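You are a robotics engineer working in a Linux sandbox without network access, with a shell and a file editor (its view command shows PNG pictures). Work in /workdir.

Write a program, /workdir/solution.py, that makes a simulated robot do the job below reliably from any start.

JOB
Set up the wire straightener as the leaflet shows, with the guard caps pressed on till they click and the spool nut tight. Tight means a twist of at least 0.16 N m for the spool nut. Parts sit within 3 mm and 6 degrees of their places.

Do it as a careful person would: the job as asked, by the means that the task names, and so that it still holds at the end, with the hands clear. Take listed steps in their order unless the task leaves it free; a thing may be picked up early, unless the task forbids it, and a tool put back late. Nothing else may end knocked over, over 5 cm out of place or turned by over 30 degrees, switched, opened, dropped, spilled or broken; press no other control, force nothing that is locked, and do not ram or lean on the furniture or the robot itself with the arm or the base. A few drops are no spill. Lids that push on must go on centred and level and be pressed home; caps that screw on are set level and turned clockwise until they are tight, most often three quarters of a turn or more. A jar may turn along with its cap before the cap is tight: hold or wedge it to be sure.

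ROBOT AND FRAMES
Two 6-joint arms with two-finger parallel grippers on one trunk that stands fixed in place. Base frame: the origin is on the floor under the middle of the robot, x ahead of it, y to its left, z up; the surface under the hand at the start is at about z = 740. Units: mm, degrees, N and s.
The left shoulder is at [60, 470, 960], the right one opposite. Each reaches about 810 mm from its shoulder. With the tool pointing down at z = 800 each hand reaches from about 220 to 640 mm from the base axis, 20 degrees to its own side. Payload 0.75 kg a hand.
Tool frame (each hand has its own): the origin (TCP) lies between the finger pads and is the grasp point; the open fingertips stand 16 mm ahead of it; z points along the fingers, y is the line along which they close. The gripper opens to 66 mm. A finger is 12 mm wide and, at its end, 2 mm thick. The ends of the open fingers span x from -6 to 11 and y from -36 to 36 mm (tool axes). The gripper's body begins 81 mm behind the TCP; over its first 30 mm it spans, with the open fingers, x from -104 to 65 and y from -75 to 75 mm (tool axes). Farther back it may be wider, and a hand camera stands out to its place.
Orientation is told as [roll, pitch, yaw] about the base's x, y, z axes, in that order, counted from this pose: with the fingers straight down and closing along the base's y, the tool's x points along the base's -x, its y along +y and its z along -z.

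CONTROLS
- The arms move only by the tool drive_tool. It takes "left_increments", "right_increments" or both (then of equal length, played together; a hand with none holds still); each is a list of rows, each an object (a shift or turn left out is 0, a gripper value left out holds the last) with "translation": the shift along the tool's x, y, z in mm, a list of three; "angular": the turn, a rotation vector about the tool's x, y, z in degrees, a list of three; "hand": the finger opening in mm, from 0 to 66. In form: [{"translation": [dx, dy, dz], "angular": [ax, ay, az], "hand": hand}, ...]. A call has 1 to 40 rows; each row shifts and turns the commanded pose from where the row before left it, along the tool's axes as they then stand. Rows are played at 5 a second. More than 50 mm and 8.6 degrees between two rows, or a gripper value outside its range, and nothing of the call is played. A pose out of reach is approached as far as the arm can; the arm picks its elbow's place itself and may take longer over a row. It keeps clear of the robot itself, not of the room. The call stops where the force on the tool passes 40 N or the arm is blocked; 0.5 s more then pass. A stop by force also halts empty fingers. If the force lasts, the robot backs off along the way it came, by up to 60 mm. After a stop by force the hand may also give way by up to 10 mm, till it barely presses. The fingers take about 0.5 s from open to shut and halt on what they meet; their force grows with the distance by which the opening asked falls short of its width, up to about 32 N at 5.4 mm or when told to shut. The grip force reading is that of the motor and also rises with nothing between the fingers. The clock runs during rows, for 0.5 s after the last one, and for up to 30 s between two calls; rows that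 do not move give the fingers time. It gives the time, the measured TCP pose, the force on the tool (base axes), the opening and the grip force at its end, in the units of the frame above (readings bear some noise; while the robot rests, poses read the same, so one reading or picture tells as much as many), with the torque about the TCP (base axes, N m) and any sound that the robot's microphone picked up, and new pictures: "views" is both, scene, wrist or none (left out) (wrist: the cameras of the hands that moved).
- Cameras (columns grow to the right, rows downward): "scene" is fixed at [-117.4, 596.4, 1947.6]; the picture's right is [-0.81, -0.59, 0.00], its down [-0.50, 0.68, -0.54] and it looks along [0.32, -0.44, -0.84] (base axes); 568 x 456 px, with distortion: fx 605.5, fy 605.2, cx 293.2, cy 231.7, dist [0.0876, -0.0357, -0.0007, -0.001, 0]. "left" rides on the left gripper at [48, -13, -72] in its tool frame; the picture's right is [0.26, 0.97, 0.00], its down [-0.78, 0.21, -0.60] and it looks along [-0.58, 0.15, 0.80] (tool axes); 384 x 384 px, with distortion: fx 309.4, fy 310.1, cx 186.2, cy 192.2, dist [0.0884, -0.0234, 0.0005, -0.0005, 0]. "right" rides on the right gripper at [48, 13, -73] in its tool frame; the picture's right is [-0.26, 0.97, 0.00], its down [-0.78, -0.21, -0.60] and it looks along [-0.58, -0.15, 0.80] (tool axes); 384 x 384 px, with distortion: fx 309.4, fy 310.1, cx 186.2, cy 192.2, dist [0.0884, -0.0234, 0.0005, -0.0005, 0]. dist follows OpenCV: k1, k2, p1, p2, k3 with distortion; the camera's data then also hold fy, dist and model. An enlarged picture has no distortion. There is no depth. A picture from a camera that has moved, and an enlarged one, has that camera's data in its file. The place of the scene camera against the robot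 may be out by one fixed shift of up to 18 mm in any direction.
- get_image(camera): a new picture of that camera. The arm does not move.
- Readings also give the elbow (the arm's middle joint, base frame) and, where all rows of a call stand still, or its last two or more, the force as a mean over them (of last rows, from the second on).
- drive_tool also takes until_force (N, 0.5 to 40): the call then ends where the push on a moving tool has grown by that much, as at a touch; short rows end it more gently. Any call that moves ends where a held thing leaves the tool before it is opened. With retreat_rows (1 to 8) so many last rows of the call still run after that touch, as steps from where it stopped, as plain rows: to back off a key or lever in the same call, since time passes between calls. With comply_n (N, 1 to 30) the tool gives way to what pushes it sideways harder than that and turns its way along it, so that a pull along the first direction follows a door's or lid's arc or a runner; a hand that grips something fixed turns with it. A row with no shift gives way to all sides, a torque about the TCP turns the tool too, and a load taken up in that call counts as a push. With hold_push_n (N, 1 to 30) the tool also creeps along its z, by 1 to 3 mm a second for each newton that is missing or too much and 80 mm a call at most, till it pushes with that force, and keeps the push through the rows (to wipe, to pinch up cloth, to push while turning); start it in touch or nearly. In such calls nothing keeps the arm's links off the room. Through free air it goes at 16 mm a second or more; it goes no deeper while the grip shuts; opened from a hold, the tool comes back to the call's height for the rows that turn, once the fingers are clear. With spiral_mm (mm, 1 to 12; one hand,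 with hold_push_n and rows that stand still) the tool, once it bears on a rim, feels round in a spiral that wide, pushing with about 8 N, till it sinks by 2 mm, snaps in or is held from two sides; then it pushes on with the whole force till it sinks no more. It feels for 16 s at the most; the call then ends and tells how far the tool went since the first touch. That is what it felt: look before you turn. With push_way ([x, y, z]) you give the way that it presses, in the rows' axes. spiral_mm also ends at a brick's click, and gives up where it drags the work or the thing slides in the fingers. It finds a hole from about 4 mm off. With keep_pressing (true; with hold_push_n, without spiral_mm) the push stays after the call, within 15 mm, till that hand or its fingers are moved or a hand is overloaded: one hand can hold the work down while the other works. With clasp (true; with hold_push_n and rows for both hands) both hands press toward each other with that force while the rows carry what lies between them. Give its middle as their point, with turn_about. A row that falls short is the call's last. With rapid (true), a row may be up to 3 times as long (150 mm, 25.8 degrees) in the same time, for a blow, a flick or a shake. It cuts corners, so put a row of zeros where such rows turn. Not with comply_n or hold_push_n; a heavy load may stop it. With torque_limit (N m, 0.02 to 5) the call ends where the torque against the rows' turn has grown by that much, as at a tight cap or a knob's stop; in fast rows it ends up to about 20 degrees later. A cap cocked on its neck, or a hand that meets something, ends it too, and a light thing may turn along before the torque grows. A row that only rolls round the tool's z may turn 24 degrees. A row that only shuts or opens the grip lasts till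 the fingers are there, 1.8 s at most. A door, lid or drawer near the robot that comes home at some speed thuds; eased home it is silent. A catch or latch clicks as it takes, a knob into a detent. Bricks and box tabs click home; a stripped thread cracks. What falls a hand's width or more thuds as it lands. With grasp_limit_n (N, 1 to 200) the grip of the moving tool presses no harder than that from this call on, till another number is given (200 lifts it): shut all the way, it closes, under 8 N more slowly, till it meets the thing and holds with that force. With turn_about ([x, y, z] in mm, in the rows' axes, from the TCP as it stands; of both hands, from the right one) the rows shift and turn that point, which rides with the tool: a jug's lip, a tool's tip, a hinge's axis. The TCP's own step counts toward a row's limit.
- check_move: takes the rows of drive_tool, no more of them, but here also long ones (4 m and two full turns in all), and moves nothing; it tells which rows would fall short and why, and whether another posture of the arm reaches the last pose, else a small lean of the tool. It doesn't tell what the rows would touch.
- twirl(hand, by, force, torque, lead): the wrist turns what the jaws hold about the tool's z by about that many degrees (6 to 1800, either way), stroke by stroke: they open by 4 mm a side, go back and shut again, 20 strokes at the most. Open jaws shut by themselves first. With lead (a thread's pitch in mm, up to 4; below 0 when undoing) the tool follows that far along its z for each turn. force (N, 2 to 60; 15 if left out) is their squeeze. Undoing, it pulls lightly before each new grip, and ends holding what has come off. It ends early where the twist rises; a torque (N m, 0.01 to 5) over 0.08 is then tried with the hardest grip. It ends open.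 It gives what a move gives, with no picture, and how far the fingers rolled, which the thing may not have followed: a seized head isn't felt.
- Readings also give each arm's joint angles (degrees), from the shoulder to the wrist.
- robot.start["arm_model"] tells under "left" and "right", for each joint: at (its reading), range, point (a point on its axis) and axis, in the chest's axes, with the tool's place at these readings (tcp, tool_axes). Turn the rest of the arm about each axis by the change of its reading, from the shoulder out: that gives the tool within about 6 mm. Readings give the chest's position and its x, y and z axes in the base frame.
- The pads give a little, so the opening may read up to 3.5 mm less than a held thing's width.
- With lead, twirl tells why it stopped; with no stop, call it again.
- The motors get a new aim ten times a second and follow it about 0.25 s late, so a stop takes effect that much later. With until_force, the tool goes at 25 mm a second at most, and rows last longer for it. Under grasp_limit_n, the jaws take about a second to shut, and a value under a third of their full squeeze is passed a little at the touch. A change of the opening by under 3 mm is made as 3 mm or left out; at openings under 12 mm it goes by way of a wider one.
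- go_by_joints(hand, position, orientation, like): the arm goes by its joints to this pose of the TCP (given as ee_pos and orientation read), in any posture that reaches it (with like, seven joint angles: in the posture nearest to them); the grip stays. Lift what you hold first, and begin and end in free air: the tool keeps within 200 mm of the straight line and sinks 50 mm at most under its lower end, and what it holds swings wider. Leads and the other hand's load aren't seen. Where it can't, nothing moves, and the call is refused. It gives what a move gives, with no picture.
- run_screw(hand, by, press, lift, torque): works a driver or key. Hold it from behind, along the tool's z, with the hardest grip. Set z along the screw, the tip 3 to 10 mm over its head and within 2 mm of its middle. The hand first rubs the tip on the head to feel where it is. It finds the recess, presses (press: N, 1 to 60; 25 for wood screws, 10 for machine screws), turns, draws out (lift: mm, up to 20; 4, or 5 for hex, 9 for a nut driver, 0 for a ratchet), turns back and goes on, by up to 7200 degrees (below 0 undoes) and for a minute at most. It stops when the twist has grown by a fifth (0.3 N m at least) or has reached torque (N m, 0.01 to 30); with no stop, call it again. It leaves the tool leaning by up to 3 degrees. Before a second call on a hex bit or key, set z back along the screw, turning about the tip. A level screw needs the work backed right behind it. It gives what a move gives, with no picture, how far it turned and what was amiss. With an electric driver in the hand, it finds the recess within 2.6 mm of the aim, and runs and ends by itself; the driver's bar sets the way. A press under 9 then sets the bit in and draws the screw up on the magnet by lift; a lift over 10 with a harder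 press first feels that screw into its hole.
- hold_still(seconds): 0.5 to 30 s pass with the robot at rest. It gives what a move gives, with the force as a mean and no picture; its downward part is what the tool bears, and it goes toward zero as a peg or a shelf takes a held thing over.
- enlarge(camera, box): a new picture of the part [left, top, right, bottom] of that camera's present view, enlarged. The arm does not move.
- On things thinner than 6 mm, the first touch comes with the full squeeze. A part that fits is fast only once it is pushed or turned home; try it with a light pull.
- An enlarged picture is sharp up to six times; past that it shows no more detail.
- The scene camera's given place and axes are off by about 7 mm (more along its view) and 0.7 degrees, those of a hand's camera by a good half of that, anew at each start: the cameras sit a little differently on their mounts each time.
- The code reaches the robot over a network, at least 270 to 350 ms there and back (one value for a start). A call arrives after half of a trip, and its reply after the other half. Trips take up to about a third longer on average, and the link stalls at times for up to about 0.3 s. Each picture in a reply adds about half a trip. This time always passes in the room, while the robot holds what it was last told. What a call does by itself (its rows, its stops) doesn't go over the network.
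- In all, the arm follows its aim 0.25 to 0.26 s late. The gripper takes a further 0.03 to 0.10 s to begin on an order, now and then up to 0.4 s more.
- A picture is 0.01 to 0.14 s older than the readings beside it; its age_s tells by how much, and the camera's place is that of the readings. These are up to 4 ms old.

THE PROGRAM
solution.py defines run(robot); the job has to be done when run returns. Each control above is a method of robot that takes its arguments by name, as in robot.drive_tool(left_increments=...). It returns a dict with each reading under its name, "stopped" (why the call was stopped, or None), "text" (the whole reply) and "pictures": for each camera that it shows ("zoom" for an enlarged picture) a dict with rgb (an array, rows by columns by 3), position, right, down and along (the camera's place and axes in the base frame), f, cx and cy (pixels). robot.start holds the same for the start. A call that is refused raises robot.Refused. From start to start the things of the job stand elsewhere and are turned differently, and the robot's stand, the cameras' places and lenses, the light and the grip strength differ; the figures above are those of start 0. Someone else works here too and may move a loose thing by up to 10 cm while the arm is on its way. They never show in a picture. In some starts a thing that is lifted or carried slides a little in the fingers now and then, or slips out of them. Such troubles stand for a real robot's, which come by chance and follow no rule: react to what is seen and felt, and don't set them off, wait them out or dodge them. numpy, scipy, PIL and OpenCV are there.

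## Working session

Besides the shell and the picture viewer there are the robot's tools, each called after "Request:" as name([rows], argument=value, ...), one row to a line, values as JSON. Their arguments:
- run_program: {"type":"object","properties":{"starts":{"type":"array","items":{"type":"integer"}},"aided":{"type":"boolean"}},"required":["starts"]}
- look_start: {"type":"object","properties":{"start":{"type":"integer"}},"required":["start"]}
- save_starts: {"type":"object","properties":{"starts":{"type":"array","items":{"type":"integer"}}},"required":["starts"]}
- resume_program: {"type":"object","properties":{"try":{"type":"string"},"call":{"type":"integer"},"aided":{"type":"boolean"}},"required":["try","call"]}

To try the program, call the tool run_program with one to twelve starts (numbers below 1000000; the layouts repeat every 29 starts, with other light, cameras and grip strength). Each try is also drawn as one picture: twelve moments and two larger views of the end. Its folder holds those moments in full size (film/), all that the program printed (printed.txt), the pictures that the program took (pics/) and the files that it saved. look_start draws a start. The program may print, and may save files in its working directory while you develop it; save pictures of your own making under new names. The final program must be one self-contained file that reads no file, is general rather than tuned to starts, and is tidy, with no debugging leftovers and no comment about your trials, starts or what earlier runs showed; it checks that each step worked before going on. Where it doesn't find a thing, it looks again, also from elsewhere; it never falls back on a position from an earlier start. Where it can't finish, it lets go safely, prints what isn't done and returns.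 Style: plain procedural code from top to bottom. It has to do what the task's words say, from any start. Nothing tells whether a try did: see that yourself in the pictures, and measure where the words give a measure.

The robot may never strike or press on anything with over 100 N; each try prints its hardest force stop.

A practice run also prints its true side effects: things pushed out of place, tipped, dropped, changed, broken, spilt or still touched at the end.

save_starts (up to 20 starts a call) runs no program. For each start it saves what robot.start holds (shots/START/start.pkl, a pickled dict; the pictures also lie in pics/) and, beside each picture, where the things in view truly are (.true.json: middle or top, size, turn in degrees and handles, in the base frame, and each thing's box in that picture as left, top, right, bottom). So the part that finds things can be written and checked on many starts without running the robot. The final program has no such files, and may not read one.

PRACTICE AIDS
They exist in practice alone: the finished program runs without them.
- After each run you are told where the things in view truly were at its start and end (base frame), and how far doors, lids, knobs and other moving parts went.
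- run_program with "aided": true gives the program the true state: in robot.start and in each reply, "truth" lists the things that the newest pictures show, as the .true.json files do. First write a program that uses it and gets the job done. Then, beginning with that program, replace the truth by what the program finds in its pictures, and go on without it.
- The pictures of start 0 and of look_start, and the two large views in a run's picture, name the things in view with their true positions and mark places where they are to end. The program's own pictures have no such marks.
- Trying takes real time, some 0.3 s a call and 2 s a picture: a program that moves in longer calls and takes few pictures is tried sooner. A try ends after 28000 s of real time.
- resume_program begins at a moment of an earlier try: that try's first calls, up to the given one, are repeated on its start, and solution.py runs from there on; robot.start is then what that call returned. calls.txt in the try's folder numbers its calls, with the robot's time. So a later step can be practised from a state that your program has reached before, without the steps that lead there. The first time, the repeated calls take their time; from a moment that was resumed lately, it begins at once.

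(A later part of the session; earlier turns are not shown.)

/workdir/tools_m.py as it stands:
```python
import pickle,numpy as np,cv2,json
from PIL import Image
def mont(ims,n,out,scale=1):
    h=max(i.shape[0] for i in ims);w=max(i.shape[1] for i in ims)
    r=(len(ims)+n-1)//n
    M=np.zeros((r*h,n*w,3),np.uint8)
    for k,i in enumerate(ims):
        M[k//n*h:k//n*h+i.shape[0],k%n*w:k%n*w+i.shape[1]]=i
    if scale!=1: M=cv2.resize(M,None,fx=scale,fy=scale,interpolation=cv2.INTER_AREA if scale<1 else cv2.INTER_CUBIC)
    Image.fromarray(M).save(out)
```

Request:
run_program(starts=[1,8,17,25,26,23], aided=true)

```text
start 1: the program ran to its end; ended at 111 s after 93 calls; force stops 0; side effects: none; picture: runs/007_start1/film.png
truly, at the start (base frame, mm): straightener base middle [453.0, -59.0, 779.0], turned 134.0 degrees; brake ring middle [548.0, 141.0, 754.0], turned -158.0 degrees; wire spool middle [519.0, 238.0, 766.0], turned -112.0 degrees; brass roller middle [406.0, -310.0, 758.0], turned -38.0 degrees; nylon roller middle [314.0, -421.0, 749.0], turned -175.0 degrees; brass roller middle [421.0, -231.0, 750.0], turned -179.0 degrees; nylon roller middle [466.0, -327.0, 758.0], turned -109.0 degrees; brass roller middle [327.0, -341.0, 758.0], turned 77.0 degrees; roller guard middle [525.0, -370.0, 764.0], turned -90.0 degrees; wire guide middle [370.0, 240.0, 773.0], turned -90.0 degrees; wire guide middle [370.0, 175.0, 773.0], turned -90.0 degrees; spool nut middle [502.0, 393.0, 749.0], turned 95.0 degrees; guard cap middle [561.0, 351.0, 757.0], turned 1.0 degrees; guard cap middle [488.0, 336.0, 757.0], turned 18.0 degrees; roller board middle [445.0, -370.0, 750.0], turned -90.0 degrees; spool board middle [445.0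, 260.0, 751.0], turned -90.0 degrees
truly, at the end (base frame, mm): straightener base middle [453.0, -59.0, 779.0], turned 134.0 degrees; brake ring middle [548.0, 141.0, 754.0], turned -158.0 degrees; wire spool middle [519.0, 238.0, 766.0], turned -112.0 degrees; brass roller middle [406.0, -310.0, 758.0], turned -38.0 degrees; nylon roller middle [314.0, -421.0, 749.0], turned -175.0 degrees; brass roller middle [421.0, -231.0, 750.0], turned -179.0 degrees; nylon roller middle [466.0, -327.0, 758.0], turned -109.0 degrees; brass roller middle [327.0, -341.0, 758.0], turned 77.0 degrees; roller guard middle [525.0, -370.0, 764.0], turned -90.0 degrees; wire guide middle [370.0, 240.0, 773.0], turned -90.0 degrees; wire guide middle [370.0, 175.0, 773.0], turned -90.0 degrees; guard cap middle [561.0, 351.0, 757.0], turned 1.0 degrees; guard cap middle [488.0, 336.0, 757.0], turned 18.0 degrees; roller board middle [445.0, -370.0, 750.0], turned -90.0 degrees; spool board middle [445.0, 260.0, 751.0], turned -90.0 degrees
20. 900.] err [-4.2 -1.7 -2.7] rot [-0.7 -0.1 -0.2] F [8.7, -1.7, -3.1] w 65.9 0.1 None t 64.1
57 left cmd [330. 420. 900.] err [-6.7 -1.3 -2.9] rot [-0.7  0.2 -0.2] F [4.3, -1.1, -2.7] w 40.0 0.2 None t 65.4
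59 left cmd [330. 420. 900.] err [-6.8 -1.2 -2.9] rot [-0.7  0.2 -0.2] F [7.7, -1.2, -0.9] w 14.1 0.1 None t 67.1
61 left cmd [330. 620. 980.] err [-10.4  -3.2  -5.2] rot [-1.1 -0.2 -0. ] F [-6.7, -4.1, -3.3] w 65.9 0.0 None t 69.4
62 right cmd [388.8 -92.3 919.9] err [-7.7 -1.4  0.4] rot [-0.1  0.2  0.4] F [-8.6, -10.6, -1.6] w 65.9 0.1 None t 72.6
64 right cmd [ 418.4 -107.8  894.3] err [-7.4 -1.3  0.9] rot [-0.2 -0.1 -0.3] F [-10.4, -9.8, -1.2] w 65.9 0.0 None t 77.0
66 right cmd [444.5 -72.4 886.8] err [-6.5 -1.8  0.1] rot [-0.4  0.   0.3] F [-12.1, -13.9, -2.1] w 65.9 0.1 None t 81.4
68 right cmd [397.2 -66.6 868.4] err [-8.   1.2 -9.7] rot [-1.2  0.7  0.4] F [11.1, 15.7, -2.7] w 65.9 0.0 None t 83.1
70 right cmd [463.1 -56.  878.6] err [-7.7 -0.1  0.5] rot [-0.5 -0.3 -0.2] F [-14.4, -14.6, -1.6] w 65.9 0.1 None t 86.2
72 right cmd [448.3 -61.7 906.6] err [ -6.6   0.8 -11.2] rot [-0.8  0.8  0.1] F [13.1, 14.2, -1.6] w 65.9 0.0 None t 87.8
74 right cmd [406.8 -73.7 910.4] err [-5.   0.4 -9.9] rot [-1.1  0.3  0.4] F [12.4, 15.0, -2.2] w 65.9 0.2 None t 90.3
76 right cmd [ 392.2 -312.5  831. ] err [-5.7  1.3 -1.9] rot [-0.5  0.4 -0.3] F [8.3, 4.7, -4.9] w 65.9 0.1 None t 92.8
78 right cmd [ 306.1 -419.7  823.4] err [-3.8  3.1  0.5] rot [ 0.3 -0.3  0.2] F [8.5, 3.3, -6.1] w 65.9 0.1 None t 94.9
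80 right cmd [ 415.  -234.9  824.5] err [-7.9 -1.7  2.1] rot [ 0.2 -0.1 -0.1] F [-7.8, -5.0, 1.1] w 65.9 0.1 None t 97.4
82 right cmd [ 451.9 -333.8  830.5] err [-5.4  1.6 -3.2] rot [-0.1  0.8  0. ] F [10.4, 3.6, -4.7] w 65.9 0.1 None t 99.3
84 right cmd [ 316.2 -344.9  831.7] err [-2.6  1.7  0.4] rot [ 0.4 -0.1  0. ] F [7.5, 2.9, -4.9] w 65.9 0.0 None t 101.4
86 right cmd [ 517.7 -371.3  838.4] err [-9.5  1.8  0.7] rot [ 0.3 -0.   0. ] F [-10.4, -1.6, 1.3] w 65.9 0.1 None t 103.7
88 right cmd [ 330. -420.  900.] err [-3.  2. -1.] rot [ 0.3 -0.4  0.4] F [8.0, 0.6, -1.6] w 65.9 0.2 None t 106.0
89 right cmd [ 330. -420.  900.] err [-5.8  1.5 -1.3] rot [0.2 0.1 0.1] F [3.0, 1.5, -3.3] w 40.0 0.1 None t 107.2
91 right cmd [ 330. -420.  900.] err [-5.9  1.5 -1.2] rot [0.2 0.1 0.1] F [6.5, 1.4, -3.2] w 14.1 0.0 None t 109.0
93 right cmd [ 330. -620.  980.] err [-8.3  5.7 -5.4] rot [ 1.2 -0.  -0.1] F [-9.6, 7.4, -3.8] w 65.8 0.1 None t 111.2
real 167.78712248802185

start 8: the program ran to its end; ended at 123 s after 93 calls; force stops 0; side effects: none; picture: runs/007_start8/film.png
truly, at the start (base frame, mm): straightener base middle [398.0, -4.0, 779.0], turned -73.0 degrees; brake ring middle [520.0, 271.0, 752.0], turned -21.0 degrees; brass roller middle [333.0, -182.0, 750.0], turned -180.0 degrees; nylon roller middle [375.0, -399.0, 758.0], turned -45.0 degrees; brass roller middle [379.0, -255.0, 758.0], turned 113.0 degrees; nylon roller middle [322.0, -452.0, 753.0], turned -147.0 degrees; brass roller middle [349.0, -354.0, 758.0], turned 111.0 degrees; roller guard middle [475.0, -320.0, 764.0], turned -90.0 degrees; wire guide middle [320.0, 290.0, 773.0], turned -90.0 degrees; wire guide middle [320.0, 225.0, 773.0], turned -90.0 degrees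; spool nut middle [428.0, 320.0, 757.0], turned -74.0 degrees; guard cap middle [425.0, 162.0, 748.0], turned 114.0 degrees; guard cap middle [428.0, 445.0, 748.0], turned -88.0 degrees; roller board middle [395.0, -320.0, 750.0], turned -90.0 degrees; spool board middle [395.0, 310.0, 751.0], turned -90.0 degrees
truly, at the end (base frame, mm): straightener base middle [398.0, -4.0, 779.0], turned -73.0 degrees; brake ring middle [520.0, 271.0, 752.0], turned -21.0 degrees; wire spool middle [307.0, 428.0, 766.0], turned 117.0 degrees; brass roller middle [333.0, -182.0, 750.0], turned -180.0 degrees; nylon roller middle [375.0, -399.0, 758.0], turned -45.0 degrees; brass roller middle [379.0, -255.0, 758.0], turned 113.0 degrees; nylon roller middle [322.0, -452.0, 753.0], turned -147.0 degrees; brass roller middle [349.0, -354.0, 758.0], turned 111.0 degrees; roller guard middle [475.0, -320.0, 764.0], turned -90.0 degrees; wire guide middle [320.0, 290.0, 773.0], turned -90.0 degrees; wire guide middle [320.0, 225.0, 773.0], turned -90.0 degrees; spool nut middle [428.0, 320.0, 757.0], turned -74.0 degrees; guard cap middle [425.0, 162.0, 748.0], turned 114.0 degrees; guard cap middle [428.0, 445.0, 748.0], turned -88.0 degrees; roller board middle [395.0, -320.0, 750.0], turned -90.0 degrees; spool board middle [395.0, 310.0, 751.0], turned -90.0 degrees
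e t 73.5
57 left cmd [330. 420. 900.] err [-11.5  -1.7  -3.4] rot [-0.9  0.5 -0.1] F [-7.5, 2.6, -1.6] w 40.1 0.0 None t 74.8
59 left cmd [330. 420. 900.] err [-11.3  -2.8  -3.2] rot [-1.2  0.5 -0.2] F [-2.2, 0.2, 3.2] w 13.9 0.0 None t 76.6
61 left cmd [330. 620. 980.] err [-10.3  -4.9  -8.7] rot [-1.5  0.4  0. ] F [-6.8, -3.8, -3.4] w 66.0 0.1 None t 79.0
62 right cmd [408.3   0.9 891.5] err [-159.3   53.1   19.2] rot [ 1.3 -1.1 16.6] F [-5.2, -15.2, -2.6] w 66.0 0.1 None t 82.9
64 right cmd [405.5 -64.2 914. ] err [-139.4   59.2    5.2] rot [ 0.6 -0.9 16.9] F [6.9, 16.0, -2.1] w 66.0 0.1 None t 85.4
66 right cmd [384.  -61.6 904.4] err [-139.1   50.7    5.6] rot [ 0.6 -0.9 16.7] F [6.5, 14.7, 0.1] w 66.0 0.0 None t 88.2
68 right cmd [363.6 -37.7 881.4] err [-142.6   41.9   14.4] rot [ 1.2 -1.6 16.6] F [-4.4, -11.0, 0.2] w 66.0 0.0 None t 91.8
70 right cmd [377.8 -20.2 910.9] err [-149.5   43.7   12.8] rot [ 1.  -1.  16.9] F [-2.3, -11.4, -2.8] w 66.0 0.0 None t 96.2
72 right cmd [ 3.928e+02 -8.000e-01  8.987e+02] err [-157.3   49.5   14.9] rot [ 0.9 -1.5 16.6] F [-3.9, -11.7, -1.0] w 66.0 0.1 None t 99.1
74 right cmd [348.1 -71.5 881.8] err [-132.1   42.     4.2] rot [ 0.4 -1.  17.1] F [4.9, 13.8, -1.5] w 66.0 0.0 None t 100.9
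76 right cmd [ 328.7 -186.2  824.6] err [-99.5  45.    7.7] rot [ 0.8 -0.9 16.9] F [4.5, 8.6, -4.8] w 66.0 0.1 None t 102.9
78 right cmd [ 366.2 -398.9  832.2] err [-40.7  65.5   2.3] rot [ 1.9 -0.7 17. ] F [8.3, 5.4, -4.5] w 66.0 0.1 None t 105.8
80 right cmd [ 372.1 -259.8  832.3] err [-81.7  56.7   9.4] rot [ 1.5 -1.2 16.7] F [-5.7, -6.6, 0.8] w 66.0 0.0 None t 108.4
82 right cmd [ 310.1 -456.3  826.4] err [-18.7  50.2   3.3] rot [ 2. -1. 17.] F [8.6, 2.0, -4.6] w 66.0 0.1 None t 110.8
84 right cmd [ 347.2 -354.2  833. ] err [-55.   54.5   6.5] rot [ 1.9 -1.3 16.8] F [-6.5, -4.6, 0.2] w 66.0 0.2 None t 112.8
86 right cmd [ 472.4 -320.3  838.9] err [-70.9  87.6  11.6] rot [ 1.9 -0.8 16.6] F [-7.6, -5.1, 0.6] w 66.0 0.1 None t 114.8
88 right cmd [ 330. -420.  900.] err [-32.   53.9   4.9] rot [ 1.9 -1.3 16.7] F [7.2, 3.3, -2.3] w 66.0 0.1 None t 117.2
89 right cmd [ 330. -420.  900.] err [-33.5  52.9   4.8] rot [ 1.8 -1.2 16.9] F [7.0, 2.4, -3.3] w 40.1 0.1 None t 118.5
91 right cmd [ 330. -420.  900.] err [-33.7  52.5   4.7] rot [ 1.8 -1.2 16.9] F [4.1, 1.3, -2.4] w 13.9 0.1 None t 120.2
93 right cmd [ 330. -620.  980.] err [18.5 59.1 -2. ] rot [ 2.5 -1.  16.5] F [-7.6, 2.0, -3.8] w 66.0 0.1 None t 122.6
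real 190.06677746772766

start 17: the program ran to its end; ended at 119 s after 93 calls; force stops 0; side effects: none; picture: runs/007_start17/film.png
truly, at the start (base frame, mm): straightener base middle [550.0, -26.0, 779.0], turned 11.0 degrees; brake ring middle [709.0, 429.0, 752.0], turned 123.0 degrees; wire spool middle [580.0, 259.0, 766.0], turned 20.0 degrees; brass roller middle [534.0, -213.0, 758.0], turned -59.0 degrees; nylon roller middle [674.0, -201.0, 758.0], turned -3.0 degrees; brass roller middle [597.0, -176.0, 750.0], turned 9.0 degrees; nylon roller middle [460.0, -439.0, 749.0], turned -158.0 degrees; brass roller middle [503.0, -402.0, 758.0], turned 89.0 degrees; roller guard middle [675.0, -320.0, 764.0], turned -90.0 degrees; wire guide middle [515.0, 289.0, 773.0], turned -87.0 degrees; wire guide middle [519.0, 225.0, 773.0], turned -87.0 degrees; spool nut middle [492.0, 178.0, 751.0], turned 168.0 degrees; guard cap middle [477.0, 459.0, 748.0], turned -153.0 degrees; guard cap middle [601.0, 464.0, 748.0], turned 15.0 degrees; roller board middle [595.0, -320.0, 750.0], turned -90.0 degrees; spool board middle [589.0, 313.0, 751.0], turned -87.0 degrees
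truly, at the end (base frame, mm): straightener base middle [550.0, -26.0, 779.0], turned 11.0 degrees; brake ring middle [709.0, 429.0, 752.0], turned 123.0 degrees; wire spool middle [580.0, 259.0, 766.0], turned 20.0 degrees; brass roller middle [534.0, -213.0, 758.0], turned -59.0 degrees; nylon roller middle [674.0, -201.0, 758.0], turned -3.0 degrees; brass roller middle [597.0, -176.0, 750.0], turned 9.0 degrees; nylon roller middle [460.0, -439.0, 749.0], turned -158.0 degrees; brass roller middle [503.0, -402.0, 758.0], turned 89.0 degrees; roller guard middle [675.0, -320.0, 764.0], turned -90.0 degrees; wire guide middle [515.0, 289.0, 773.0], turned -87.0 degrees; wire guide middle [519.0, 225.0, 773.0], turned -87.0 degrees; spool nut middle [492.0, 178.0, 751.0], turned 168.0 degrees; guard cap middle [477.0, 459.0, 748.0], turned -153.0 degrees; guard cap middle [601.0, 464.0, 748.0], turned 15.0 degrees; roller board middle [595.0, -320.0, 750.0], turned -90.0 degrees
6.1 0.1 None t 72.3
57 left cmd [330. 420. 900.] err [-4.8 -1.5 -5.7] rot [-0.9  0.6 -0.1] F [9.5, -1.0, -2.4] w 40.0 0.0 None t 73.7
59 left cmd [330. 420. 900.] err [-5.1 -1.9 -5.8] rot [-0.8  0.6  0. ] F [9.3, -0.8, -3.4] w 14.0 0.0 None t 75.5
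61 left cmd [330. 620. 980.] err [-10.8  -3.4  -8.1] rot [-1.2  0.4  0.1] F [-6.6, -3.7, -2.9] w 66.1 0.1 None t 78.0
62 right cmd [555.  -41.7 883.7] err [-136.7   99.4   20.5] rot [ 1.4 -0.5 15.4] F [-9.0, -13.1, -1.0] w 66.1 0.0 None t 81.7
64 right cmd [501.4 -60.1 884.7] err [-129.7   87.8    5.7] rot [ 0.8 -0.4 15.4] F [10.2, 16.0, -3.0] w 66.1 0.0 None t 83.5
66 right cmd [543.6 -33.4 873.4] err [-138.6   93.8   18.3] rot [ 1.  -0.5 15. ] F [-7.2, -13.9, 1.6] w 66.1 0.1 None t 85.4
68 right cmd [538.9 -29.7 876. ] err [-138.5   94.3   20.6] rot [ 1.4 -0.9 15.1] F [-9.4, -15.9, -0.8] w 66.1 0.1 None t 87.3
70 right cmd [514.1 -31.6 880.4] err [-138.4   88.7    5.1] rot [ 0.6 -0.2 15.4] F [7.6, 13.4, -3.8] w 66.1 0.1 None t 89.3
72 right cmd [538.7  -7.3 869.2] err [-143.7   93.9   19.9] rot [ 1.1 -0.9 15.1] F [-9.4, -15.0, -0.1] w 66.1 0.0 None t 92.2
74 right cmd [482.7 -42.  868.6] err [-130.1   81.     5. ] rot [ 1.  -0.5 15.2] F [9.3, 15.5, -3.6] w 66.1 0.1 None t 94.3
76 right cmd [ 531.7 -215.5  832.9] err [-88.5 102.5  11.6] rot [ 1.7 -0.5 14.9] F [-0.5, -1.3, -0.4] w 66.1 0.1 None t 96.7
78 right cmd [ 648.5 -206.4  825.7] err [-97.1 131.6  17.3] rot [ 1.9 -0.3 15. ] F [-10.1, -9.3, 3.6] w 66.1 0.0 None t 99.7
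80 right cmd [ 587.8 -182.2  823.7] err [-98.8 115.2  17.8] rot [ 2.1 -1.1 15. ] F [-11.6, -10.1, 1.1] w 66.1 0.1 None t 102.2
82 right cmd [ 458.6 -439.6  824. ] err [-28.   90.9   3.2] rot [ 2.3  0.  14.9] F [10.8, 2.5, -4.4] w 66.1 0.1 None t 105.1
84 right cmd [ 496.8 -402.9  832.6] err [-41.2  99.    9.3] rot [ 2.3 -0.5 15.4] F [-7.7, -3.8, 1.5] w 66.1 0.1 None t 107.3
86 right cmd [ 660.5 -327.4  836.3] err [-67.8 137.8  13.9] rot [ 1.6 -0.5 14.9] F [-12.5, -7.0, 0.9] w 66.1 0.0 None t 109.7
88 right cmd [ 330. -420.  900.] err [-24.1  56.7   4.2] rot [ 2.5 -1.  15.3] F [7.4, 3.7, -2.5] w 66.1 0.2 None t 112.8
89 right cmd [ 330. -420.  900.] err [-25.4  55.1   3.4] rot [ 2.  -0.8 15.3] F [8.3, 2.0, -1.1] w 40.0 0.0 None t 114.1
91 right cmd [ 330. -420.  900.] err [-25.6  55.    3.3] rot [ 2.  -0.8 15.3] F [7.4, 3.6, -1.9] w 14.0 0.1 None t 116.0
93 right cmd [ 330. -620.  980.] err [18.4 59.9 -5.7] rot [ 2.7 -0.9 14.9] F [-8.3, 4.6, -2.5] w 66.1 0.1 None t 118.5
real 171.1214656829834

start 25: the program ran to its end; ended at 115 s after 93 calls; force stops 0; side effects: none; picture: runs/007_start25/film.png
truly, at the start (base frame, mm): straightener base middle [477.0, 35.0, 779.0], turned -169.0 degrees; brake ring middle [444.0, 442.0, 751.0], turned 91.0 degrees; wire spool middle [599.0, 365.0, 766.0], turned 150.0 degrees; brass roller middle [459.0, -292.0, 758.0], turned -19.0 degrees; nylon roller middle [485.0, -394.0, 758.0], turned 84.0 degrees; brass roller middle [468.0, -191.0, 749.0], turned 59.0 degrees; nylon roller middle [349.0, -352.0, 750.0], turned 82.0 degrees; brass roller middle [570.0, -220.0, 758.0], turned -176.0 degrees; roller guard middle [568.0, -331.0, 764.0], turned -89.0 degrees; wire guide middle [420.0,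 290.0, 773.0], turned -90.0 degrees; wire guide middle [420.0, 225.0, 773.0], turned -90.0 degrees; spool nut middle [493.0, 294.0, 757.0], turned 30.0 degrees; guard cap middle [403.0, 181.0, 749.0], turned 2.0 degrees; guard cap middle [580.0, 177.0, 748.0], turned -44.0 degrees; roller board middle [488.0, -332.0, 750.0], turned -89.0 degrees; spool board middle [495.0, 310.0, 751.0], turned -90.0 degrees
truly, at the end (base frame, mm): straightener base middle [477.0, 35.0, 779.0], turned -169.0 degrees; brake ring middle [444.0, 442.0, 751.0], turned 91.0 degrees; wire spool middle [599.0, 365.0, 766.0], turned 150.0 degrees; brass roller middle [459.0, -292.0, 758.0], turned -19.0 degrees; nylon roller middle [485.0, -394.0, 758.0], turned 84.0 degrees; nylon roller middle [349.0, -352.0, 750.0], turned 82.0 degrees; brass roller middle [570.0, -220.0, 758.0], turned -176.0 degrees; roller guard middle [568.0, -331.0, 764.0], turned -89.0 degrees; wire guide middle [420.0, 290.0, 773.0], turned -90.0 degrees; wire guide middle [420.0, 225.0, 773.0], turned -90.0 degrees; spool nut middle [493.0, 294.0, 757.0], turned 30.0 degrees; guard cap middle [403.0, 181.0, 749.0], turned 2.0 degrees; guard cap middle [580.0, 177.0, 748.0], turned -44.0 degrees; roller board middle [488.0, -332.0, 750.0], turned -89.0 degrees; spool board middle [495.0, 310.0, 751.0], turned -90.0 degrees
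2.0] w 66.0 0.0 None t 70.6
57 left cmd [330. 420. 900.] err [-5.5 -2.5 -4.8] rot [-1.2  0.5 -0.2] F [7.1, -1.8, -4.6] w 40.0 0.1 None t 71.9
59 left cmd [330. 420. 900.] err [-5.7 -2.  -4.8] rot [-0.9  0.5  0.3] F [8.6, -0.2, -3.5] w 14.0 0.0 None t 73.6
61 left cmd [330. 620. 980.] err [ -9.9  -4.4 -13.3] rot [-1.7  0.5  0.4] F [-7.5, -5.5, -2.9] w 66.0 0.1 None t 76.0
62 right cmd [483.4  -1.9 893.8] err [-137.4   72.    15.1] rot [ 0.9 -1.1 14.4] F [-8.4, -16.1, -2.3] w 66.0 0.1 None t 79.9
64 right cmd [462.9  -0.  878.4] err [-135.5   68.    14.9] rot [ 0.8 -1.5 14.8] F [-8.2, -18.3, -1.9] w 66.0 0.0 None t 81.7
66 right cmd [454.4  21.1 873.1] err [-136.2   64.1   15.2] rot [ 0.5 -1.5 14.4] F [-7.9, -18.3, -1.3] w 66.0 0.0 None t 83.7
68 right cmd [421.1   7.2 908.6] err [-132.6   55.8   -1.1] rot [-0.2 -0.7 14.8] F [6.4, 14.2, -3.4] w 66.0 0.1 None t 85.9
70 right cmd [469.   22.4 891.7] err [-138.9   65.6   14.9] rot [ 0.5 -1.5 14.7] F [-9.8, -16.6, -1.2] w 66.0 0.1 None t 88.4
72 right cmd [481.6 -12.2 887.2] err [-130.1   76.6   12.4] rot [ 1.  -1.5 15. ] F [4.4, 8.7, 0.5] w 66.0 0.0 None t 90.5
74 right cmd [476.7  41.5 901.7] err [-143.4   68.9    8.9] rot [ 0.1 -1.  14.3] F [3.3, 6.0, 0.2] w 66.0 0.1 None t 92.5
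76 right cmd [ 458.6 -292.2  833. ] err [-56.2  79.4   4.1] rot [ 1.  -1.  14.4] F [11.5, 7.1, -6.4] w 66.0 0.1 None t 95.5
78 right cmd [ 471.4 -394.8  831.1] err [-33.7  85.6   4.2] rot [ 1.2 -0.  14.8] F [11.7, 5.3, -4.5] w 66.0 0.0 None t 97.7
80 right cmd [ 459.5 -199.   822.6] err [-83.7  72.8  11.9] rot [ 1.2 -1.5 14.6] F [-9.3, -8.5, 0.4] w 66.0 0.1 None t 100.2
82 right cmd [ 344.9 -355.7  824.7] err [-36.5  51.9   5.1] rot [ 1.4 -1.1 14.9] F [8.2, 4.9, -4.4] w 66.0 0.0 None t 102.6
84 right cmd [ 562.1 -222.5  832.3] err [-83.6 100.5  12.9] rot [ 1.4 -1.  14.7] F [-10.1, -9.3, 1.4] w 66.0 0.0 None t 105.2
86 right cmd [ 558.9 -332.3  838.2] err [-52.7 105.    3.1] rot [ 0.9 -0.  14.5] F [15.0, 8.0, -3.9] w 66.0 0.1 None t 107.2
88 right cmd [ 330. -420.  900.] err [-21.5  49.5   4. ] rot [ 1.5 -1.8 14.7] F [8.3, 3.8, -2.3] w 66.0 0.1 None t 109.8
89 right cmd [ 330. -420.  900.] err [-23.7  48.8   3.7] rot [ 1.7 -1.4 14.7] F [7.2, 3.5, -3.0] w 40.0 0.1 None t 111.0
91 right cmd [ 330. -420.  900.] err [-23.8  48.4   3.7] rot [ 1.6 -1.3 14.7] F [9.8, 3.5, -2.7] w 14.0 0.1 None t 112.8
93 right cmd [ 330. -620.  980.] err [23.1 55.8 -3.2] rot [ 2.  -1.3 14.5] F [-8.9, 3.6, -3.9] w 66.0 0.0 None t 115.2
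real 176.98530769348145

start 26: the program ran to its end; ended at 122 s after 93 calls; force stops 0; side effects: none; picture: runs/007_start26/film.png
truly, at the start (base frame, mm): straightener base middle [364.0, -7.0, 779.0], turned 94.0 degrees; brake ring middle [513.0, 444.0, 750.0], turned -78.0 degrees; wire spool middle [439.0, 354.0, 766.0], turned 33.0 degrees; brass roller middle [385.0, -180.0, 750.0], turned 6.0 degrees; nylon roller middle [303.0, -386.0, 750.0], turned -97.0 degrees; brass roller middle [454.0, -237.0, 758.0], turned 162.0 degrees; nylon roller middle [458.0, -458.0, 750.0], turned 4.0 degrees; brass roller middle [383.0, -438.0, 758.0], turned -46.0 degrees; roller guard middle [525.0, -320.0, 764.0], turned -90.0 degrees; wire guide middle [370.0, 290.0, 773.0], turned -90.0 degrees; wire guide middle [370.0, 225.0, 773.0], turned -90.0 degrees; spool nut middle [542.0, 240.0, 757.0], turned 169.0 degrees; guard cap middle [403.0, 234.0, 757.0], turned -111.0 degrees; guard cap middle [315.0, 251.0, 748.0], turned -122.0 degrees; spool board middle [445.0, 310.0, 751.0], turned -90.0 degrees; roller board middle [445.0, -320.0, 750.0], turned -90.0 degrees
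truly, at the end (base frame, mm): straightener base middle [364.0, -7.0, 779.0], turned 94.0 degrees; wire spool middle [439.0, 354.0, 766.0], turned 33.0 degrees; nylon roller middle [303.0, -386.0, 750.0], turned -97.0 degrees; brass roller middle [454.0, -237.0, 758.0], turned 162.0 degrees; nylon roller middle [458.0, -458.0, 750.0], turned 4.0 degrees; brass roller middle [383.0, -438.0, 758.0], turned -46.0 degrees; roller guard middle [525.0, -320.0, 764.0], turned -90.0 degrees; wire guide middle [370.0, 290.0, 773.0], turned -90.0 degrees; wire guide middle [370.0, 225.0, 773.0], turned -90.0 degrees; spool nut middle [542.0, 240.0, 757.0], turned 169.0 degrees; guard cap middle [403.0, 234.0, 757.0], turned -111.0 degrees; guard cap middle [315.0, 251.0, 748.0], turned -122.0 degrees; roller board middle [445.0, -320.0, 750.0], turned -90.0 degrees; spool board middle [445.0, 310.0, 751.0], turned -90.0 degrees
 -7.5] w 66.0 0.0 None t 71.3
57 left cmd [330. 420. 900.] err [-7.9 -2.6 -7.3] rot [-0.9  1.1  0.2] F [3.1, 0.5, -5.1] w 40.1 0.1 None t 72.5
59 left cmd [330. 420. 900.] err [-7.6 -2.4 -6.1] rot [-0.8  1.2  0.2] F [-1.5, -0.1, -4.4] w 13.9 0.0 None t 74.2
61 left cmd [330. 620. 980.] err [-7.8 -3.9 -8.9] rot [-1.3  0.4  0.5] F [-6.2, -3.8, -2.4] w 66.0 0.1 None t 76.5
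62 right cmd [391.1   2.9 886.5] err [-142.9   52.3   14.3] rot [ 1.3 -1.  15.4] F [-4.8, -14.3, -1.1] w 66.0 0.1 None t 80.4
64 right cmd [359.8 -48.3 866.9] err [-126.5   47.     2.2] rot [ 0.2 -0.3 15.3] F [6.1, 15.8, -2.5] w 66.0 0.0 None t 82.3
66 right cmd [317.1 -71.1 887. ] err [-119.5   37.5    3.9] rot [ 0.5 -0.9 15.4] F [3.5, 8.1, -4.2] w 66.0 0.0 None t 86.5
68 right cmd [342.8 -26.1 869.9] err [-130.6   41.4   13.8] rot [ 1.3 -1.1 15.2] F [-2.4, -11.4, 0.1] w 66.0 0.0 None t 90.6
70 right cmd [364.9  -7.3 912.9] err [-138.4   45.9   13.2] rot [ 1.2 -1.3 15.8] F [-3.4, -12.7, -0.9] w 66.0 0.0 None t 92.3
72 right cmd [350.  -26.7 899.9] err [-133.1   43.6   14.1] rot [ 1.1 -1.2 15.2] F [-5.5, -11.8, -1.0] w 66.0 0.0 None t 96.8
74 right cmd [315.1 -58.  898.9] err [-121.    36.8    4.9] rot [ 0.9 -0.7 15.3] F [2.9, 10.9, -4.1] w 66.0 0.1 None t 100.3
76 right cmd [ 375.8 -185.8  823.8] err [-88.4  60.   15. ] rot [ 1.8 -1.4 15.2] F [1.0, 0.4, 4.3] w 66.0 0.1 None t 102.4
78 right cmd [ 300.9 -387.5  824.9] err [-33.1  51.1   4.2] rot [ 1.7 -1.1 15.4] F [6.2, 4.4, -6.4] w 66.0 0.0 None t 104.7
80 right cmd [ 443.3 -246.1  831. ] err [-78.7  77.3  12.1] rot [ 1.3 -0.7 15.4] F [-5.5, -4.8, 2.3] w 66.0 0.0 None t 107.0
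82 right cmd [ 445.3 -459.3  823.4] err [-22.7  90.3   2. ] rot [ 1.9 -0.  15.1] F [7.4, 1.6, -4.2] w 66.0 0.1 None t 109.4
84 right cmd [ 371.7 -436.   831.7] err [-22.9  68.5   2.9] rot [ 1.9 -0.6 15.1] F [7.9, 2.5, -7.6] w 66.0 0.0 None t 111.3
86 right cmd [ 524.3 -320.2  839. ] err [-61.4 101.5  11.2] rot [ 1.6 -0.9 15.1] F [-9.8, -6.1, -0.1] w 66.0 0.0 None t 113.7
88 right cmd [ 330. -420.  900.] err [-27.1  55.7   2.3] rot [ 1.8 -0.9 15.7] F [7.4, 4.1, -3.7] w 66.0 0.0 None t 116.4
89 right cmd [ 330. -420.  900.] err [-27.7  55.3   2.2] rot [ 1.8 -0.7 15.5] F [7.2, 3.8, -2.4] w 40.1 0.1 None t 117.7
91 right cmd [ 330. -420.  900.] err [-27.8  55.1   2.2] rot [ 1.8 -0.7 15.5] F [6.3, 2.4, -2.9] w 13.9 0.1 None t 119.4
93 right cmd [ 330. -620.  980.] err [22.1 60.4 -3.8] rot [ 2.2 -0.7 15.2] F [-6.7, 2.0, -3.0] w 66.0 0.1 None t 121.8
real 178.18577885627747

start 23: the program ran to its end; ended at 113 s after 93 calls; force stops 0; side effects: none; picture: runs/007_start23/film.png
truly, at the start (base frame, mm): straightener base middle [492.0, -56.0, 779.0], turned -42.0 degrees; brake ring middle [506.0, 290.0, 754.0], turned 174.0 degrees; wire spool middle [616.0, 242.0, 763.0], turned 104.0 degrees; brass roller middle [432.0, -237.0, 749.0], turned 10.0 degrees; nylon roller middle [361.0, -369.0, 749.0], turned -63.0 degrees; brass roller middle [482.0, -300.0, 758.0], turned 67.0 degrees; nylon roller middle [523.0, -229.0, 750.0], turned -180.0 degrees; brass roller middle [482.0, -510.0, 750.0], turned -180.0 degrees; roller guard middle [575.0, -370.0, 764.0], turned -90.0 degrees; wire guide middle [404.0, 246.0, 773.0], turned -98.0 degrees; wire guide middle [395.0, 182.0, 773.0], turned -98.0 degrees; spool nut middle [377.0,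 399.0, 751.0], turned 76.0 degrees; guard cap middle [501.0, 134.0, 757.0], turned 108.0 degrees; guard cap middle [445.0, 257.0, 757.0], turned 108.0 degrees; spool board middle [481.0, 256.0, 751.0], turned -98.0 degrees; roller board middle [495.0, -370.0, 750.0], turned -90.0 degrees
truly, at the end (base frame, mm): straightener base middle [492.0, -56.0, 779.0], turned -42.0 degrees; brake ring middle [506.0, 290.0, 754.0], turned 174.0 degrees; wire spool middle [616.0, 242.0, 763.0], turned 104.0 degrees; brass roller middle [432.0, -237.0, 749.0], turned 10.0 degrees; nylon roller middle [361.0, -369.0, 749.0], turned -63.0 degrees; brass roller middle [482.0, -300.0, 758.0], turned 67.0 degrees; nylon roller middle [523.0, -229.0, 750.0], turned -180.0 degrees; brass roller middle [482.0, -510.0, 750.0], turned -180.0 degrees; roller guard middle [575.0, -370.0, 764.0], turned -90.0 degrees; wire guide middle [404.0, 246.0, 773.0], turned -98.0 degrees; wire guide middle [395.0, 182.0, 773.0], turned -98.0 degrees; spool nut middle [377.0, 399.0, 751.0], turned 76.0 degrees; guard cap middle [501.0, 134.0, 757.0], turned 108.0 degrees; guard cap middle [445.0, 257.0, 757.0], turned 108.0 degrees; roller board middle [495.0, -370.0, 750.0], turned -90.0 degrees
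. 900.] err [-3.9 -1.2 -1.4] rot [-0.6 -0.3 -0.2] F [10.1, -1.7, -2.8] w 66.0 0.2 None t 66.6
57 left cmd [330. 420. 900.] err [-4.5 -0.2 -1.5] rot [-0.8 -0.2 -0.2] F [8.3, -2.6, -2.4] w 40.0 0.0 None t 67.8
59 left cmd [330. 420. 900.] err [-5.7  0.3 -1.7] rot [-0.8  0.  -0.2] F [6.1, -1.0, -1.8] w 14.0 0.1 None t 69.5
61 left cmd [330. 620. 980.] err [-7.5 -3.6 -8.2] rot [-1.1 -0.1 -0.1] F [-7.4, -4.3, -3.1] w 66.0 0.1 None t 71.9
62 right cmd [479.5 -64.7 883. ] err [-7.  -2.6 -1. ] rot [ 0.2  0.  -0.2] F [-11.0, -9.8, -0.5] w 66.0 0.0 None t 75.3
64 right cmd [466.3 -66.6 898.1] err [-4.9 -1.3  0. ] rot [ 0.2 -0.   0.1] F [-12.2, -12.5, -0.7] w 66.0 0.0 None t 77.3
66 right cmd [ 449.2 -113.5  916.7] err [-4.3  2.3 -9.9] rot [-0.4  0.6  0.3] F [11.5, 11.5, -2.7] w 66.0 0.0 None t 79.8
68 right cmd [474.8 -95.5 920. ] err [-5.7  1.2 -0.3] rot [-0.  -0.  -0.1] F [-16.0, -13.2, -3.7] w 66.0 0.0 None t 84.0
70 right cmd [ 466.7 -104.7  868.5] err [-3.1  0.  -4.5] rot [-0.2  0.5  0.1] F [8.7, 8.1, 1.3] w 66.0 0.1 None t 87.9
72 right cmd [446.7 -96.5 887. ] err [ -4.7   0.8 -10. ] rot [-0.7  0.9  0.1] F [11.4, 12.4, -2.4] w 66.0 0.0 None t 89.7
74 right cmd [495.8 -59.4 895.4] err [-7.3 -1.1 -0.5] rot [-0.  -0.1 -0.2] F [-12.1, -11.4, -0.8] w 66.0 0.0 None t 91.8
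76 right cmd [ 422.3 -245.1  822.4] err [-4.4  2.8 -6.8] rot [-0.1  0.9 -0. ] F [9.8, 5.9, -4.9] w 66.0 0.0 None t 94.2
78 right cmd [ 352.5 -374.1  823. ] err [-2.4  5.1 -2.1] rot [ 0.6  0.2 -0. ] F [8.9, 2.9, -3.8] w 66.0 0.1 None t 96.3
80 right cmd [ 469.8 -302.   831.5] err [-5.7  1.3  1. ] rot [ 0.6  0.1 -0. ] F [-8.6, -4.0, 1.5] w 66.0 0.0 None t 98.5
82 right cmd [ 509.2 -235.4  822.6] err [-7.3 -0.8 -0.8] rot [ 0.2  0.2 -0.4] F [-9.3, -5.0, 3.0] w 66.0 0.0 None t 100.4
84 right cmd [ 467.5 -513.8  822.7] err [-3.6  4.4 -8.2] rot [0.8 0.5 0.1] F [10.1, -0.6, -6.4] w 66.0 0.1 None t 103.1
86 right cmd [ 564.4 -369.9  837.9] err [-6.2  2.1 -1.1] rot [ 0.9  0.1 -0.2] F [-13.1, -2.9, 1.4] w 66.0 0.0 None t 105.4
88 right cmd [ 330. -420.  900.] err [-0.4  4.  -3.1] rot [ 0.8 -0.2  0.2] F [8.2, 3.1, -2.2] w 66.0 0.0 None t 107.9
89 right cmd [ 330. -420.  900.] err [-3.1  3.  -3.1] rot [0.8 0.  0.1] F [10.2, 1.8, -2.5] w 40.0 0.0 None t 109.2
91 right cmd [ 330. -420.  900.] err [-3.3  2.9 -3.2] rot [0.8 0.  0.2] F [7.3, 1.2, -2.6] w 14.0 0.1 None t 111.0
93 right cmd [ 330. -620.  980.] err [-6.9  5.5 -6.1] rot [ 1.3 -0.  -0.2] F [-7.4, 4.6, -3.8] w 66.0 0.1 None t 113.3
real 179.1127326488495
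```

```bash
cd /workdir; ls runs; tail -qn1 runs/0*/printed.txt
```

```text
002_start1
004_start3
005_start21
006_start28
007_start1
007_start17
007_start23
007_start25
007_start26
007_start8
(453, 568, 3)
real 85.32077813148499
real 257.8354642391205
real 167.78712248802185
real 171.1214656829834
real 179.1127326488495
real 176.98530769348145
real 178.18577885627747
real 190.06677746772766
```

```bash
cd /workdir; grep -n "right" runs/007_start8/printed.txt | head -9| cut -c1-250; grep -n "left" runs/007_start8/printed.txt | head -9| cut -c1-150;  python3 -c "
import pickle
L=pickle.load(open('runs/007_start8/log.pkl','rb'))
print(L[0][2]['right_ee_pos'],L[0][2]['right_joint angles'])
for i in (14,16,18): print(i,len(L[i][1]['right_increments']),L[i][2]['text'][:900] if i==14 else L[i][2]['right_joint angles']); print([k for k in L[i][2] if 'left' not in k and 'right' not in k])
"
```

```text
8:14 right cmd [ 300. -200.  980.] err [1.3 5.3 2.2] rot [-0.1 -0.   0.2] F [4.5, 4.3, 3.0] w 66.0 0.2 None t 17.3
9:16 right cmd [ 300. -420.  980.] err [-2.1  2.5 -0.7] rot [ 0.4 -0.2  0.1] F [9.4, 2.0, 0.7] w 66.0 0.1 None t 19.8
10:18 right cmd [ 440. -420.  980.] err [-2.5  2.8 -2.7] rot [0.5 0.  0.2] F [-10.1, -0.7, -3.0] w 66.0 0.0 None t 22.0
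11:20 right cmd [ 440. -200.  980.] err [0.  4.4 3.5] rot [0.2 0.1 0.6] F [-10.6, -8.2, -4.3] w 66.0 0.1 None t 24.4
12:22 right cmd [ 570. -220.  980.] err [-8.3  3.5 -0.9] rot [-0.1  0.7  0. ] F [0.5, 1.0, -0.2] w 66.0 0.1 None t 26.7
13:24 right cmd [ 570. -420.  980.] err [ -8.3  -2.4 -14. ] rot [ 0.3  1.8 -0.2] F [14.4, 0.8, 0.7] w 66.0 0.0 None t 29.3
14:26 right cmd [ 330. -620.  980.] err [18.9 57.8 -3.5] rot [ 2.4 -1.2 16.7] F [-6.4, 2.7, -0.7] w 66.0 0.0 stopped in row 7 (right hand): the arm was blocked (hand on something outside); the commanded pose is now the measured one t 32.4
33:62 right cmd [408.3   0.9 891.5] err [-159.3   53.1   19.2] rot [ 1.3 -1.1 16.6] F [-5.2, -15.2, -2.6] w 66.0 0.1 None t 82.9
34:64 right cmd [405.5 -64.2 914. ] err [-139.4   59.2    5.2] rot [ 0.6 -0.9 16.9] F [6.9, 16.0, -2.1] w 66.0 0.1 None t 85.4
1:1 left cmd [300. 200. 980.] err [-1.5  0.8 -3.9] rot [ 0.5  0.4 -0. ] F [7.8, -9.9, 1.4] w 66.0 0.0 None t 1.5
2:3 left cmd [300. 420. 980.] err [-0.8 -3.2  0.2] rot [-0.5  0.  -0.1] F [9.1, -1.9, -0.3] w 66.0 0.1 None t 3.9
3:5 left cmd [440. 420. 980.] err [-6.1 -2.7 -0.1] rot [-0.9  0.3 -0.2] F [-11.0, 1.7, -3.8] w 66.0 0.0 None t 6.1
4:7 left cmd [440. 200. 980.] err [-2.8 -0.4 -1.3] rot [-0.6  0.3 -0.4] F [-12.3, 7.9, -3.6] w 66.0 0.1 None t 8.5
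5:9 left cmd [570. 220. 980.] err [-4.   0.6  1.8] rot [-0.7  0.   0. ] F [-11.6, 5.6, -1.6] w 66.0 0.0 None t 10.6
6:11 left cmd [570. 420. 980.] err [ -7.4   1.3 -15.4] rot [-0.7  1.7  0.4] F [23.4, -1.0, 1.7] w 66.0 0.1 None t 13.1
7:13 left cmd [330. 620. 980.] err [-6.8 -0.9 -6.1] rot [-1.7  0.7 -0.1] F [8.9, 5.9, 2.3] w 66.0 0.1 None t 15.9
15:28 left cmd [367.8  32.7 895.6] err [-9.3  3.3  1.9] rot [-0.   0.5  0.1] F [-7.7, 9.7, -1.1] w 66.0 0.1 None t 36.6
16:30 left cmd [363.   33.1 901.1] err [-8.2  0.7  3.1] rot [-0.3  0.3  0.1] F [-9.2, 11.6, -0.8] w 66.0 0.1 None t 38.6
[301.7, -184.7, 1092.2] [49.8, 3.8, 0.0, 79.2, 0.0, 97.9, 49.6]
14 3 clock: 17.3
left_ee_pos: [322.4, 618.6, 973.8]
left_orientation: [-1.7, 0.7, -0.1]
left_wrist_force: [10.2, 6.1, 1.6]
left_ft_torque: [-0.06, 0.35, -0.02]
left_gripper_width: 66.0
left_finger_force: 0.1
left_joint angles: [-30.3, -7.3, 0.0, 115.1, 1.1, 73.7, -30.8]
left_elbow: [77.9, 480.9, 1265.1]
right_ee_pos: [301.3, -194.7, 982.2]
right_orientation: [-0.1, 0.0, 0.2]
right_wrist_force: [4.5, 4.3, 3.0]
right_ft_torque: [-0.13, 0.22, -0.05]
right_gripper_width: 66.0
right_finger_force: 0.2
right_joint angles: [48.8, 3.1, 0.0, 101.3, 0.0, 75.7, 48.5]
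right_elbow: [109.9, -412.9, 1256.1]
right joints allow a turn about the tool's z of: [120.0, -220.0]
chest position: [0.1, 0.0, 959.9]
chest axes: [[1.0, 0.0, 0.0], [0.0, 1.0, 0.0], [0.0, 0.0, 1.0]]
['stopped', 'text', 'clock', 'chest position', 'chest axes', 'truth', 'pictures']
16 5 [12.2, -19.8, 0.0, 125.9, 0.4, 73.6, 11.9]
['stopped', 'text', 'clock', 'chest position', 'chest axes', 'truth', 'pictures']
18 4 [7.7, 6.0, 0.0, 98.5, 0.5, 75.5, 7.3]
['stopped', 'text', 'clock', 'chest position', 'chest axes', 'truth', 'pictures']
```

```bash
cd /workdir; python3 -c "
from tools_m import *
def G(s): return pickle.load(open(f'runs/007_start{s}/log.pkl','rb'))
ims=[]
for s in (23,):
  for n,k,o in G(s):
    if isinstance(k.get('tag'),dict):
        im=o['pictures']['zoom']['rgb'].copy(); cv2.putText(im,f\"{s} {k['tag']['name']} T{k['tag']['tilt']}\",(5,20),0,0.6,(255,0,255),2); ims.append(im)
for s in (17,25):
  for n,k,o in G(s):
    if isinstance(k.get('tag'),dict) and k['tag']['tilt'] and 'roller' not in k['tag']['name'] or (s==25 and isinstance(k.get('tag'),dict) and 'nut' in k['tag']['name']):
        im=o['pictures']['zoom']['rgb'].copy(); cv2.putText(im,f\"{s} {k['tag']['name']} T{k['tag']['tilt']}\",(5,20),0,0.6,(255,0,255),2); ims.append(im)
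mont(ims,5,'tmp/a.png')
ims=[o['pictures']['zoom']['rgb'] for n,k,o in G(23) if k.get('tag')=='survey']
mont(ims,6,'tmp/b.png',0.8)
"
```

```text
(no output)
```

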